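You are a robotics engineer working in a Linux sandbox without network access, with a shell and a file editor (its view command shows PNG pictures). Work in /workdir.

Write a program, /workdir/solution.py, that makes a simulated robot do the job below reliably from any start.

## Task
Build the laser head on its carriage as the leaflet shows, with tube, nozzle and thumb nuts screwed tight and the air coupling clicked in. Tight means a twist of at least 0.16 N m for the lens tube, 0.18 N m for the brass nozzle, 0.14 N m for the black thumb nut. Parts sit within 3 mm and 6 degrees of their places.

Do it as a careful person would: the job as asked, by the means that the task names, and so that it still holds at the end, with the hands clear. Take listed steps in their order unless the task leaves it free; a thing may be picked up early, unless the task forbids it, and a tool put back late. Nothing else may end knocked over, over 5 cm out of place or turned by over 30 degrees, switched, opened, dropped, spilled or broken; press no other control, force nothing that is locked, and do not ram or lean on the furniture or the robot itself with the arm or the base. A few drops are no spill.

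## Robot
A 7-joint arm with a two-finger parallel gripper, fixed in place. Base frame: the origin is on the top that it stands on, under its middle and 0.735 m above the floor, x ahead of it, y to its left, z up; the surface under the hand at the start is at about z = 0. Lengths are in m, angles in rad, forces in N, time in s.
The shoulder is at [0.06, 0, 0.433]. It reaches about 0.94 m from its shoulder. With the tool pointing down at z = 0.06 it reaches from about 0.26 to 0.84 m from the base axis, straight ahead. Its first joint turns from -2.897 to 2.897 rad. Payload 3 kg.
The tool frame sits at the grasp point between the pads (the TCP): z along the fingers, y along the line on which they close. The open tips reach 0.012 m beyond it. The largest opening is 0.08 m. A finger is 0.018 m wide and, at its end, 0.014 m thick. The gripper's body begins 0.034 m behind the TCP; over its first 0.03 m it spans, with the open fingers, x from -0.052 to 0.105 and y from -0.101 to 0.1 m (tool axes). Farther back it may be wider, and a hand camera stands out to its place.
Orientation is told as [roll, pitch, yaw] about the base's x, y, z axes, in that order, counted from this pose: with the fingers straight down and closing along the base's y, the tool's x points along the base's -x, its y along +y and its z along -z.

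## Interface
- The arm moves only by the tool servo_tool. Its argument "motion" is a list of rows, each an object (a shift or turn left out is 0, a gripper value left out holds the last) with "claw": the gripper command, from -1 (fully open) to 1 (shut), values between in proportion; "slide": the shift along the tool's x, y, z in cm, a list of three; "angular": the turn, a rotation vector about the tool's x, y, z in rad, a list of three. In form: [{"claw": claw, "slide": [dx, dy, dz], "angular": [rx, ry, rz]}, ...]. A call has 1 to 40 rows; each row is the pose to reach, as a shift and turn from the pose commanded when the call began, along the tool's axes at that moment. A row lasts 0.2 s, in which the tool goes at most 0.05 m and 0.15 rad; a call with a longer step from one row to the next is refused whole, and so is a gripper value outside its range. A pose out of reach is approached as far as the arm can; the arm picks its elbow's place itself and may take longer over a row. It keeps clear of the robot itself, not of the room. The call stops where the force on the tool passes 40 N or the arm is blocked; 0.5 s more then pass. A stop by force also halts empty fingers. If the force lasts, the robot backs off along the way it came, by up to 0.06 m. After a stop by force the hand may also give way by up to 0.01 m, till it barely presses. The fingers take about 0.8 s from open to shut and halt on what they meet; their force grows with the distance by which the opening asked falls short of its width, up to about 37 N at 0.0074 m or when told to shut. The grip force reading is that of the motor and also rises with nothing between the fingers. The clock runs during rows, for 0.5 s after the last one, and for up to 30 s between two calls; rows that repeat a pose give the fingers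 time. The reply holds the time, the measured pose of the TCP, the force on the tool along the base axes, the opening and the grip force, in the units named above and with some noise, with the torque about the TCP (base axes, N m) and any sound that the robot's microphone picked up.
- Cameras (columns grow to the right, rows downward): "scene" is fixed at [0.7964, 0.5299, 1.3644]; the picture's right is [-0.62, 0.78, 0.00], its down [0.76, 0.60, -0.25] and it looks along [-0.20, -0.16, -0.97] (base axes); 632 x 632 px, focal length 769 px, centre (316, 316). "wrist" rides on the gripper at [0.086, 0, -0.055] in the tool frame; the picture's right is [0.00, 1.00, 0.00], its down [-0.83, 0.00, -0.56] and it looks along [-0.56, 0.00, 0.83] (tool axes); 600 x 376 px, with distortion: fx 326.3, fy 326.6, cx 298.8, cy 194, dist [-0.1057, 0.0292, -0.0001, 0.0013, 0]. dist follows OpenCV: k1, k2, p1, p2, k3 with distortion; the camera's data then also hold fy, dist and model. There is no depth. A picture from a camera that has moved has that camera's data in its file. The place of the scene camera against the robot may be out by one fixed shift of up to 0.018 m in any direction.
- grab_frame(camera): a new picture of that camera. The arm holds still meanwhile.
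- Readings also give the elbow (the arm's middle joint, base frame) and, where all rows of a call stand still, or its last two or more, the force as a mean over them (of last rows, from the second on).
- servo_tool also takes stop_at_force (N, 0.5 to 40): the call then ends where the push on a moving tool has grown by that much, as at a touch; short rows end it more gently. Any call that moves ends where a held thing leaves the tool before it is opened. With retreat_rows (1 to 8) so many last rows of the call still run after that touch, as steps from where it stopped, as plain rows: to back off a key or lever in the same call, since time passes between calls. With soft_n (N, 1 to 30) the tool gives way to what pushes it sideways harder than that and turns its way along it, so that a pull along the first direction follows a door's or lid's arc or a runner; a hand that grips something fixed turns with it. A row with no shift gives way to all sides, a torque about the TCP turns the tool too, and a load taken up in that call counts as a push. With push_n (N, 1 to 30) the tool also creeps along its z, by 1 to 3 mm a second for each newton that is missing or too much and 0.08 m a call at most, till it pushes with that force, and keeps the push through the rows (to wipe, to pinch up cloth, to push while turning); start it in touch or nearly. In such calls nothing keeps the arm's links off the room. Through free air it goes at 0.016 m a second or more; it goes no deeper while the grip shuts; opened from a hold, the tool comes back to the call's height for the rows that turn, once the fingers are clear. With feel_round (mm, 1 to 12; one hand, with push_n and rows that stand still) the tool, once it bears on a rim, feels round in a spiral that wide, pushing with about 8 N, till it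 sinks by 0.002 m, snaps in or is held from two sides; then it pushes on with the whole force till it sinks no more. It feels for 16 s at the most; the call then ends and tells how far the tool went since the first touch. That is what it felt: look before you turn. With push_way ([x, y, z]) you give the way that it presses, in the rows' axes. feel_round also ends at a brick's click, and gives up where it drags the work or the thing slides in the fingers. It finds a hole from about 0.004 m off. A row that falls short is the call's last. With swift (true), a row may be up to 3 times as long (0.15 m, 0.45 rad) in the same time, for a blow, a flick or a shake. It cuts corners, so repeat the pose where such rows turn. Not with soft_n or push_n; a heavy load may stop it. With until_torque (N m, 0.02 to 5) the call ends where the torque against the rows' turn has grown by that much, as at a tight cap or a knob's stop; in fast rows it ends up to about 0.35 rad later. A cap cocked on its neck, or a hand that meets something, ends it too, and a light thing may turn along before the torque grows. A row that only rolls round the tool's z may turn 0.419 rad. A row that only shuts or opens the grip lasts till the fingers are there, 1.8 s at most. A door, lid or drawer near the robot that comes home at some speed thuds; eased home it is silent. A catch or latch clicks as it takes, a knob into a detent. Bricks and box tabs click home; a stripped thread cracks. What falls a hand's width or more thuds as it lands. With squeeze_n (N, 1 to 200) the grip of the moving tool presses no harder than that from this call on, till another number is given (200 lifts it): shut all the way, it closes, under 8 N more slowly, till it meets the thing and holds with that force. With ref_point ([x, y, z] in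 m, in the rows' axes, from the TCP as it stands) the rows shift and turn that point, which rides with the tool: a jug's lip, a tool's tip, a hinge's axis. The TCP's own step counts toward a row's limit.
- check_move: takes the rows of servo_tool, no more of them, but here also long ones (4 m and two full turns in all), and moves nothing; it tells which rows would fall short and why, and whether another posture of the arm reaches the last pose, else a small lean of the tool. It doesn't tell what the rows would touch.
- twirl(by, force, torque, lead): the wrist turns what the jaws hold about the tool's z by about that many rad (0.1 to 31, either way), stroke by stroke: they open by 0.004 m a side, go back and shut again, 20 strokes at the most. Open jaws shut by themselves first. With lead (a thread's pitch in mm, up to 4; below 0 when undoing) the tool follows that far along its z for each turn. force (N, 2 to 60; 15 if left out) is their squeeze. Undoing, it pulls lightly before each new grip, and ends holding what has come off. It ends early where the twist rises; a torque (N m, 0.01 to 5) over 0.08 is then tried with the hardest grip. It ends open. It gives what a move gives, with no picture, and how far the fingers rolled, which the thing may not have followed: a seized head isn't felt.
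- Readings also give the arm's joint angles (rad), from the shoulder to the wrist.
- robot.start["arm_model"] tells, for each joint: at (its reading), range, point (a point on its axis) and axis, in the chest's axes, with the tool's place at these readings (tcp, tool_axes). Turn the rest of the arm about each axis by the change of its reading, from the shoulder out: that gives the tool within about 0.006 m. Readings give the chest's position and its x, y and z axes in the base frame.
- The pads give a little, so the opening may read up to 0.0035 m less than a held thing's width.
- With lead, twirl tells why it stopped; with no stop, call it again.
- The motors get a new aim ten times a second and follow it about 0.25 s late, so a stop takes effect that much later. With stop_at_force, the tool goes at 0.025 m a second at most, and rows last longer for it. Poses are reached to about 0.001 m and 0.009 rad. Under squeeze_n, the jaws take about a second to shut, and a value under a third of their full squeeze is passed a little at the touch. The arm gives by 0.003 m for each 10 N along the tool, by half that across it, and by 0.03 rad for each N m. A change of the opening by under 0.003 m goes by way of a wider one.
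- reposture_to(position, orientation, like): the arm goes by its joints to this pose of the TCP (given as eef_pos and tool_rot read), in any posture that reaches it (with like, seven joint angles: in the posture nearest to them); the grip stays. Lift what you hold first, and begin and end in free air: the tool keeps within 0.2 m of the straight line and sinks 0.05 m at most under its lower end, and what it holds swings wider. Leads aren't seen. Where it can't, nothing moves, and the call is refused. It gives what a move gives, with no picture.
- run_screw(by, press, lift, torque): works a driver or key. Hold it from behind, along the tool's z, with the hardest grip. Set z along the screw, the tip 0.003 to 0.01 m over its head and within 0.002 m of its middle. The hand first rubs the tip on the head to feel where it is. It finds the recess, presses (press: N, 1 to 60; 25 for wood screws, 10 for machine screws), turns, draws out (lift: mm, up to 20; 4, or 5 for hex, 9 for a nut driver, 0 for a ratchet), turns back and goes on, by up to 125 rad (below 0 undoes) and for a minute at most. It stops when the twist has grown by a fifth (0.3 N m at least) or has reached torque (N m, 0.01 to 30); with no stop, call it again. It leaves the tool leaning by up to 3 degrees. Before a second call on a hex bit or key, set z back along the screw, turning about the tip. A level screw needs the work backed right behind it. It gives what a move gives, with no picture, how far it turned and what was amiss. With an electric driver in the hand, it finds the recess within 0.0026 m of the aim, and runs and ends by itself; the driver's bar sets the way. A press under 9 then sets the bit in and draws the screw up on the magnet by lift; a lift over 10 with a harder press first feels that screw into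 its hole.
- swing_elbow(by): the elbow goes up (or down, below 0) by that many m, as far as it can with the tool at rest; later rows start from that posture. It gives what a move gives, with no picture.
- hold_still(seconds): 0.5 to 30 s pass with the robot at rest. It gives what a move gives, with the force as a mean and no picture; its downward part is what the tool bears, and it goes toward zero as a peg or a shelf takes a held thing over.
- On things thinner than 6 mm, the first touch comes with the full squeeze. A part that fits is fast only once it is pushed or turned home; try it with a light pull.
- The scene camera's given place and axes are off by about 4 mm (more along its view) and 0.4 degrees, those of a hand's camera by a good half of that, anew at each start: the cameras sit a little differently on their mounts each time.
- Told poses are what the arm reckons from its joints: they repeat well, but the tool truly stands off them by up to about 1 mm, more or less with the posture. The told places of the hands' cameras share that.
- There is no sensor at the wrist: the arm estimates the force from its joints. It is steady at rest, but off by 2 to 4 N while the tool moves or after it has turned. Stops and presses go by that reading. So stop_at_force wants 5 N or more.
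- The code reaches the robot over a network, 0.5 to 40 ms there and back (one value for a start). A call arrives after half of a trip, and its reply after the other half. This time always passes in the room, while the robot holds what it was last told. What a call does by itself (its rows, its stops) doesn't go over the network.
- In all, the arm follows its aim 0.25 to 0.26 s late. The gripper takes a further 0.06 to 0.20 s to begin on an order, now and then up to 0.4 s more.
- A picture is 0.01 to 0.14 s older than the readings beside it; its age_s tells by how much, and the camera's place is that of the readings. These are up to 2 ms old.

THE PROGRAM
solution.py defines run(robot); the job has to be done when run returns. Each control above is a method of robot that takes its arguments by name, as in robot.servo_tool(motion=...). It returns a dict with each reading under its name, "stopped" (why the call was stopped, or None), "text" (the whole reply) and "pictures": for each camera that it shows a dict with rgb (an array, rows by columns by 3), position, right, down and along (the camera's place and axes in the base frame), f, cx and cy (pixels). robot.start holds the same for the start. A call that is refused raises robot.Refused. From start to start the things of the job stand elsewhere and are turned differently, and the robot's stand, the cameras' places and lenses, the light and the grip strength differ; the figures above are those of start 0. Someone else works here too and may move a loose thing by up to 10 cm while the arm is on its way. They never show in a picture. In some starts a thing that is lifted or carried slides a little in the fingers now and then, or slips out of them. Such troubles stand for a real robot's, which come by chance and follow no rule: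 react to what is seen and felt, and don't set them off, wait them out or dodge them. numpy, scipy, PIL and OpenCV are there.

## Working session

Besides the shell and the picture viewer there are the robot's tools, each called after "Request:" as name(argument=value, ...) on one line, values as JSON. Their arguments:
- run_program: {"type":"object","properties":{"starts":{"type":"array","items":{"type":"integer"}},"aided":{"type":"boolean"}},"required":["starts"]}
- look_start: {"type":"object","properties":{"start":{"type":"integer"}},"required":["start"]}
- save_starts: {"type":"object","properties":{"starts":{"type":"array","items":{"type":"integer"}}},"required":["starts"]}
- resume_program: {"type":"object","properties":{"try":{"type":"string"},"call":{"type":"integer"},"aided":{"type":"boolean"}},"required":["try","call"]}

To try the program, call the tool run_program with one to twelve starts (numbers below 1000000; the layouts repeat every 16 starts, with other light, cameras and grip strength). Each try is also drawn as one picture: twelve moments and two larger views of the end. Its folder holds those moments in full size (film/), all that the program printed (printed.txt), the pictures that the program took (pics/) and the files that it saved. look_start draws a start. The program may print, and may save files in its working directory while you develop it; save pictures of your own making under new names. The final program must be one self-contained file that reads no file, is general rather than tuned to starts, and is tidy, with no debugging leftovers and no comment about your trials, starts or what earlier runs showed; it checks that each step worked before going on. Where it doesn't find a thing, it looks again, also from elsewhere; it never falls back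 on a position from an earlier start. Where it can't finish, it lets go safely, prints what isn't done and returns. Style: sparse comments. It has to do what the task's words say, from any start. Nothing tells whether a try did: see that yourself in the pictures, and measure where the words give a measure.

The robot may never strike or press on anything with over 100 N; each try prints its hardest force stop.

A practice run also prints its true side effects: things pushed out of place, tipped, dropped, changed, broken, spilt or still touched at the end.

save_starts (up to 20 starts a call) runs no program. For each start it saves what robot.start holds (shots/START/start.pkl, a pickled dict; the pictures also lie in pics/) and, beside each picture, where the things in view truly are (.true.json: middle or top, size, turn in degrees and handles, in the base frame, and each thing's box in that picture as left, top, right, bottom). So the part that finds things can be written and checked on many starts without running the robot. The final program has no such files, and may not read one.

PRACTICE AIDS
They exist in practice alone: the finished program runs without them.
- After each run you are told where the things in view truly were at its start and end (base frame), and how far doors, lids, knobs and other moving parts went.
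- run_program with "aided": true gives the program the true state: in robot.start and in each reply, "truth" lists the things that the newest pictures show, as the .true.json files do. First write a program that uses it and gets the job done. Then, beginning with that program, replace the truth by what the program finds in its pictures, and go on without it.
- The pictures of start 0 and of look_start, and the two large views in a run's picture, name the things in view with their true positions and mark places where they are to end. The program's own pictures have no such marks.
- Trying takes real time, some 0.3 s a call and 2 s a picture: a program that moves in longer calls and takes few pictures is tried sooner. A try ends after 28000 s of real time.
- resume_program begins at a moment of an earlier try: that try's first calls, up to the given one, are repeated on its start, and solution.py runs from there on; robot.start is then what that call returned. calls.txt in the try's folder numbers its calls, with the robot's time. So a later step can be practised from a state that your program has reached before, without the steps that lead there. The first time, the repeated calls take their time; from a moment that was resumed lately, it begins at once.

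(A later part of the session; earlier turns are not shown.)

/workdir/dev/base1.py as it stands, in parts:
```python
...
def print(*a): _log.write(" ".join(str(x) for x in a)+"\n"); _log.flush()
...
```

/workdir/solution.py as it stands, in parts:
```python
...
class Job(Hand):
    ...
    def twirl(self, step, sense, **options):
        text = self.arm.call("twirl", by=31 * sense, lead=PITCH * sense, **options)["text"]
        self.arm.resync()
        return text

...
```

View /tmp/slipA.png

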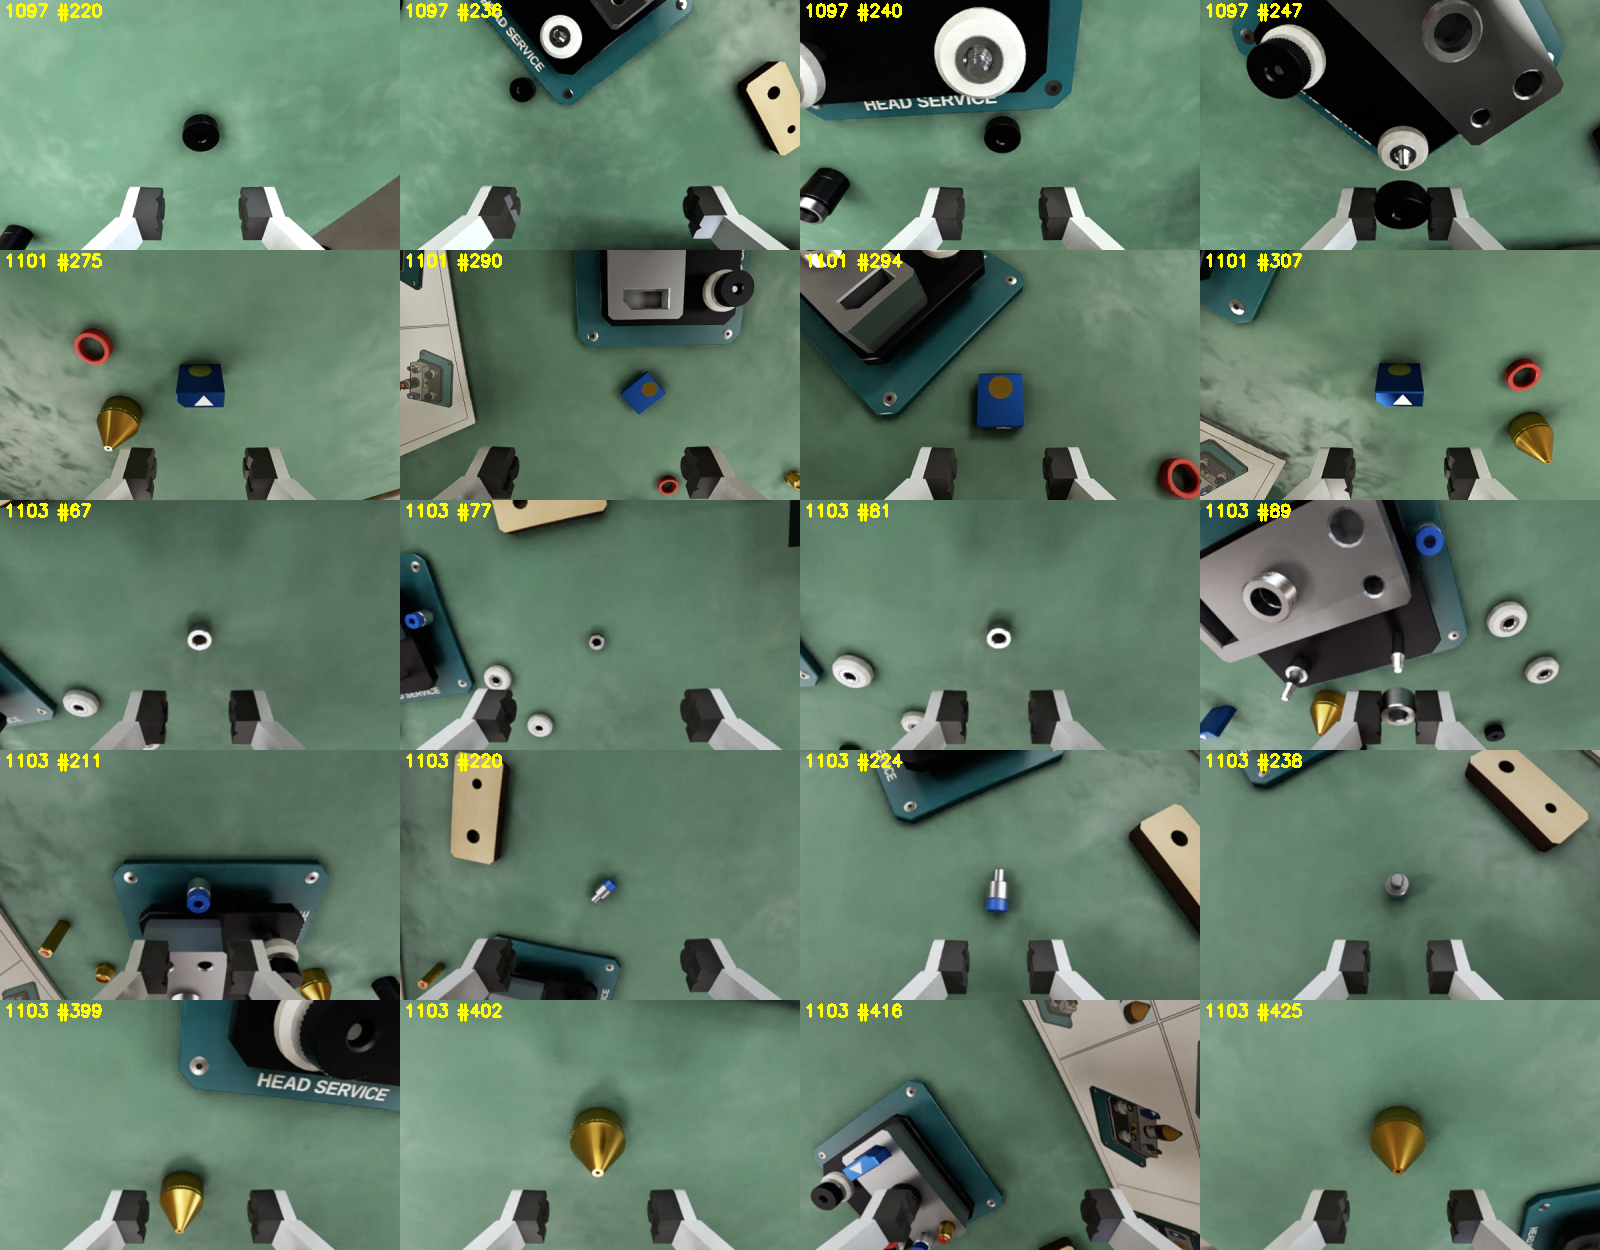

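View /tmp/slipB.png

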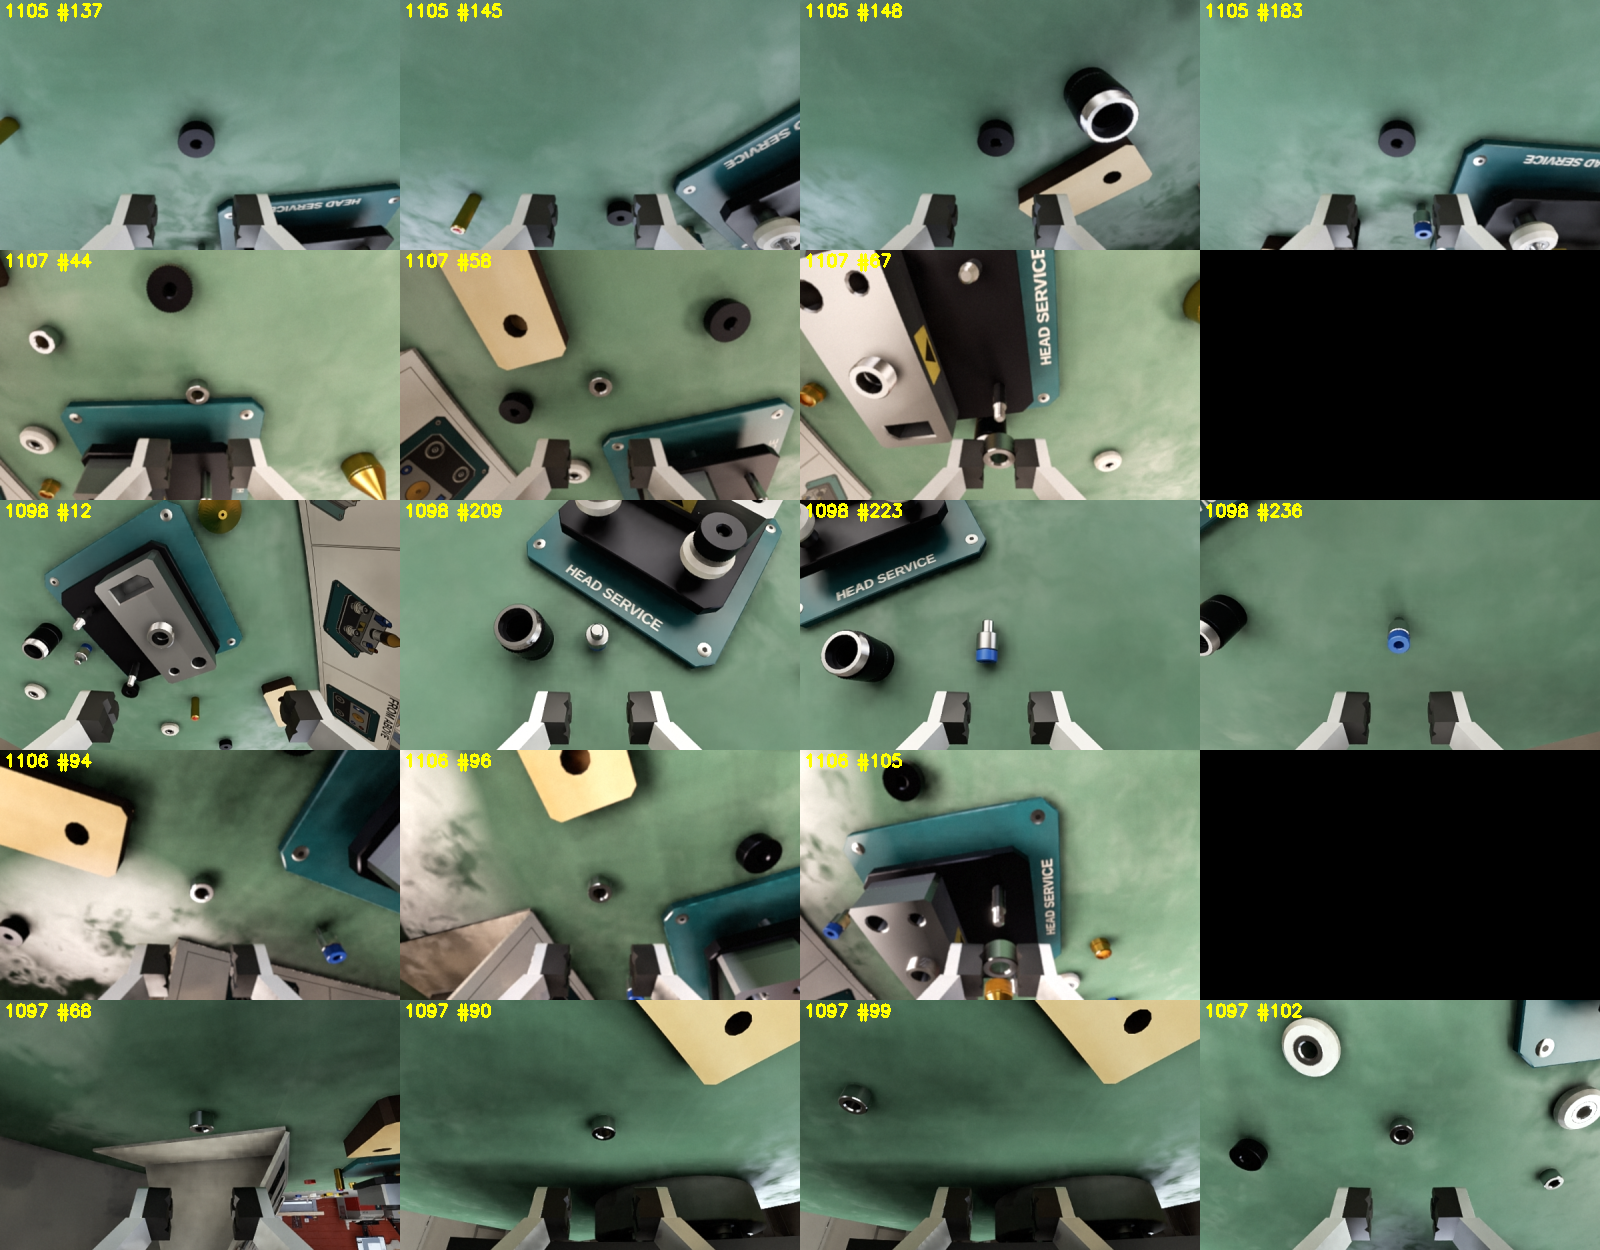

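```bash
cd /workdir && cat > dev/twist3.py <<'EOF'
import numpy as np


def run(robot):
    def angles():
        truth = robot.grab_frame(camera="wrist").get("truth")
        things = truth if isinstance(truth, list) else truth.get("things", truth.get("wrist", []))
        out = []
        for t in things:
            if "tube" in str(t.get("name", t)) or "nozzle" in str(t.get("name", t)):
                out.append(str(t.get("name"))[-6:] + " " + str({k: v for k, v in t.items() if "turn" in k or "yaw" in k}))
        return " ".join(out)

    def safe():
        try:
            return angles()
        except Exception as e:
            return repr(e)[:60]

    print("before", safe())
    for _ in range(4):
        r = robot.twirl(by=31, lead=1.0, force=28, torque=1.8 * 0.18)
        print("twirl", r["eef_pos"][2], r["text"].splitlines()[-1][:50], safe())
        if "rose to the torque" in r["text"]:
            break
    robot.servo_tool(motion=[{"slide": [0, 0, 0.2]}, {"slide": [0, 0, 0.45]}], stop_at_force=6)
    r = robot.servo_tool(motion=[{"claw": 1.0}], squeeze_n=200)
    base, yaw0 = r["ft_torque"][2], r["tool_rot"][2]
    print("gripped", r["opening"], r["eef_pos"][2], base, safe())
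    for by in [0.025] * 2 + [-0.035] * 16:
        r = robot.servo_tool(motion=[{"angular": [0, 0, by]}])
        turned = (yaw0 - r["tool_rot"][2] + np.pi) % (2 * np.pi) - np.pi
        print(f"{np.degrees(turned):+.1f} {r['ft_torque'][2] - base:+.2f}", safe())
    robot.servo_tool(motion=[{"claw": -0.3}])
EOF
cp dev/twist3.py solution.py; head -c 700 $(ls shots/*/pics/*wrist.true.json shots/*/*wrist.true.json 2>/dev/null | head -1)
```

```text
{"time_s": 0.0, "things": [{"name": "blue mirror slide", "centre": [0.863, 0.255, 0.018], "size": [0.012, 0.03, 0.036], "yaw": 167.0, "tilt": 0, "foot_top_z": [0.0, 0.036], "box": [256, 354, 273, 375]}, {"name": "red dot pointer", "centre": [0.336, 0.062, 0.017], "size": [0.012, 0.012, 0.034], "yaw": -136.0, "tilt": 0, "foot_top_z": [0.0, 0.034], "box": [59, 112, 85, 132]}, {"name": "mounted lens", "centre": [0.581, 0.026, 0.008], "size": [0.02, 0.02, 0.015], "yaw": -67.0, "tilt": 0, "foot_top_z": [0.0, 0.015], "box": [105, 257, 120, 271]}, {"name": "red seal ring", "centre": [0.719, 0.129, 0.004], "size": [0.025, 0.025, 0.008], "yaw": -10.0, "tilt": 0, "foot_top_z": [0.0, 0.009], "box": [18
```

Request:
resume_program(try="045_start1096", call=305, aided=true)

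```text
start 1096: the program ran to its end; ended at 1125 s after 45 calls; force stops 0; side effects: none; picture: runs/050_start1096/film.png
truly, at the start (base frame, m): blue mirror slide middle [0.65, 0.282, 0.018], turned -20.0 degrees; red dot pointer middle [0.558, 0.002, 0.017], turned 108.0 degrees; mounted lens middle [0.763, 0.313, 0.008], turned -30.0 degrees; red seal ring middle [0.502, 0.318, 0.004], turned 68.0 degrees; steel spacer middle [0.544, 0.042, 0.005], turned -173.0 degrees; white guide wheel middle [0.661, 0.033, 0.006], turned 177.0 degrees; steel spacer middle [0.391, -0.089, 0.005], turned 102.0 degrees; white guide wheel middle [0.422, 0.207, 0.006], turned 122.0 degrees; air coupling middle [0.697, 0.268, 0.015], turned -119.0 degrees; lens tube middle [0.509, 0.212, 0.018], turned 168.0 degrees; brass nozzle middle [0.737, 0.395, 0.021], turned 111.0 degrees; black thumb nut middle [0.319, 0.088, 0.007], turned -3.0 degrees; black thumb nut middle [0.47, 0.152, 0.007], turned -171.0 degrees; drilled block middle [0.509, -0.071, 0.008], turned -135.0 degrees; leaflet middle [0.782, -0.052, 0.133], turned -135.0 degrees
truly, at the end (base frame, m): blue mirror slide middle [0.646, 0.165, 0.06], turned -135.0 degrees; red dot pointer middle [0.593, 0.094, 0.059], turned 94.0 degrees; steel spacer middle [0.6, 0.204, 0.039], turned -162.0 degrees; white guide wheel middle [0.546, 0.15, 0.05], turned 174.0 degrees; white guide wheel middle [0.6, 0.204, 0.05], turned 120.0 degrees; air coupling middle [0.575, 0.112, 0.065], turned -127.0 degrees; lens tube middle [0.615, 0.134, 0.078], turned 28.0 degrees; brass nozzle middle [0.615, 0.134, 0.11], turned -54.0 degrees; black thumb nut middle [0.546, 0.15, 0.062], turned 78.0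 degrees; black thumb nut middle [0.6, 0.204, 0.062], turned 2.0 degrees; leaflet middle [0.782, -0.052, 0.133], turned -135.0 degrees
before s tube {'yaw': 20.0} nozzle {'yaw': -113.0}
twirl 0.1107 strokes: 6 s tube {'yaw': 20.0} nozzle {'yaw': 67.0}
twirl 0.1112 stopped: the twist at the wrist rose to the torque s tube {'yaw': 15.0} nozzle {'yaw': -83.0}
gripped 0.0336 0.1061 -0.01 s tube {'yaw': 15.0} nozzle {'yaw': -83.0}
+0.9 +0.26 s tube {'yaw': 15.0} nozzle {'yaw': -84.0}
+2.4 +0.34 s tube {'yaw': 14.0} nozzle {'yaw': -86.0}
+1.2 -0.21 s tube {'yaw': 15.0} nozzle {'yaw': -84.0}
-0.9 -0.08 s tube {'yaw': 16.0} nozzle {'yaw': -82.0}
-2.8 -0.09 s tube {'yaw': 17.0} nozzle {'yaw': -81.0}
-4.9 -0.07 s tube {'yaw': 18.0} nozzle {'yaw': -78.0}
-6.9 -0.03 s tube {'yaw': 18.0} nozzle {'yaw': -76.0}
-9.1 -0.12 s tube {'yaw': 19.0} nozzle {'yaw': -74.0}
-11.2 -0.15 s tube {'yaw': 20.0} nozzle {'yaw': -72.0}
-13.0 -0.12 s tube {'yaw': 21.0} nozzle {'yaw': -70.0}
-14.9 -0.17 s tube {'yaw': 21.0} nozzle {'yaw': -68.0}
-17.1 +0.02 s tube {'yaw': 22.0} nozzle {'yaw': -66.0}
-19.1 -0.08 s tube {'yaw': 23.0} nozzle {'yaw': -64.0}
-21.1 -0.02 s tube {'yaw': 24.0} nozzle {'yaw': -62.0}
-23.2 -0.19 s tube {'yaw': 25.0} nozzle {'yaw': -60.0}
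-25.2 +0.06 s tube {'yaw': 26.0} nozzle {'yaw': -58.0}
-27.2 -0.08 s tube {'yaw': 27.0} nozzle {'yaw': -56.0}
-29.2 +0.06 s tube {'yaw': 28.0} nozzle {'yaw': -54.0}
```

```bash
cd /workdir && cp bak/clean_0248.py solution.py && cmp solution.py runs/045_start1096/solution.py && echo restored; cat runs/050_start1096/printed.txt
```

```text
restored
before s tube {'yaw': 20.0} nozzle {'yaw': -113.0}
twirl 0.1107 strokes: 6 s tube {'yaw': 20.0} nozzle {'yaw': 67.0}
twirl 0.1112 stopped: the twist at the wrist rose to the torque s tube {'yaw': 15.0} nozzle {'yaw': -83.0}
gripped 0.0336 0.1061 -0.01 s tube {'yaw': 15.0} nozzle {'yaw': -83.0}
+0.9 +0.26 s tube {'yaw': 15.0} nozzle {'yaw': -84.0}
+2.4 +0.34 s tube {'yaw': 14.0} nozzle {'yaw': -86.0}
+1.2 -0.21 s tube {'yaw': 15.0} nozzle {'yaw': -84.0}
-0.9 -0.08 s tube {'yaw': 16.0} nozzle {'yaw': -82.0}
-2.8 -0.09 s tube {'yaw': 17.0} nozzle {'yaw': -81.0}
-4.9 -0.07 s tube {'yaw': 18.0} nozzle {'yaw': -78.0}
-6.9 -0.03 s tube {'yaw': 18.0} nozzle {'yaw': -76.0}
-9.1 -0.12 s tube {'yaw': 19.0} nozzle {'yaw': -74.0}
-11.2 -0.15 s tube {'yaw': 20.0} nozzle {'yaw': -72.0}
-13.0 -0.12 s tube {'yaw': 21.0} nozzle {'yaw': -70.0}
-14.9 -0.17 s tube {'yaw': 21.0} nozzle {'yaw': -68.0}
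-17.1 +0.02 s tube {'yaw': 22.0} nozzle {'yaw': -66.0}
-19.1 -0.08 s tube {'yaw': 23.0} nozzle {'yaw': -64.0}
-21.1 -0.02 s tube {'yaw': 24.0} nozzle {'yaw': -62.0}
-23.2 -0.19 s tube {'yaw': 25.0} nozzle {'yaw': -60.0}
-25.2 +0.06 s tube {'yaw': 26.0} nozzle {'yaw': -58.0}
-27.2 -0.08 s tube {'yaw': 27.0} nozzle {'yaw': -56.0}
-29.2 +0.06 s tube {'yaw': 28.0} nozzle {'yaw': -54.0}
```

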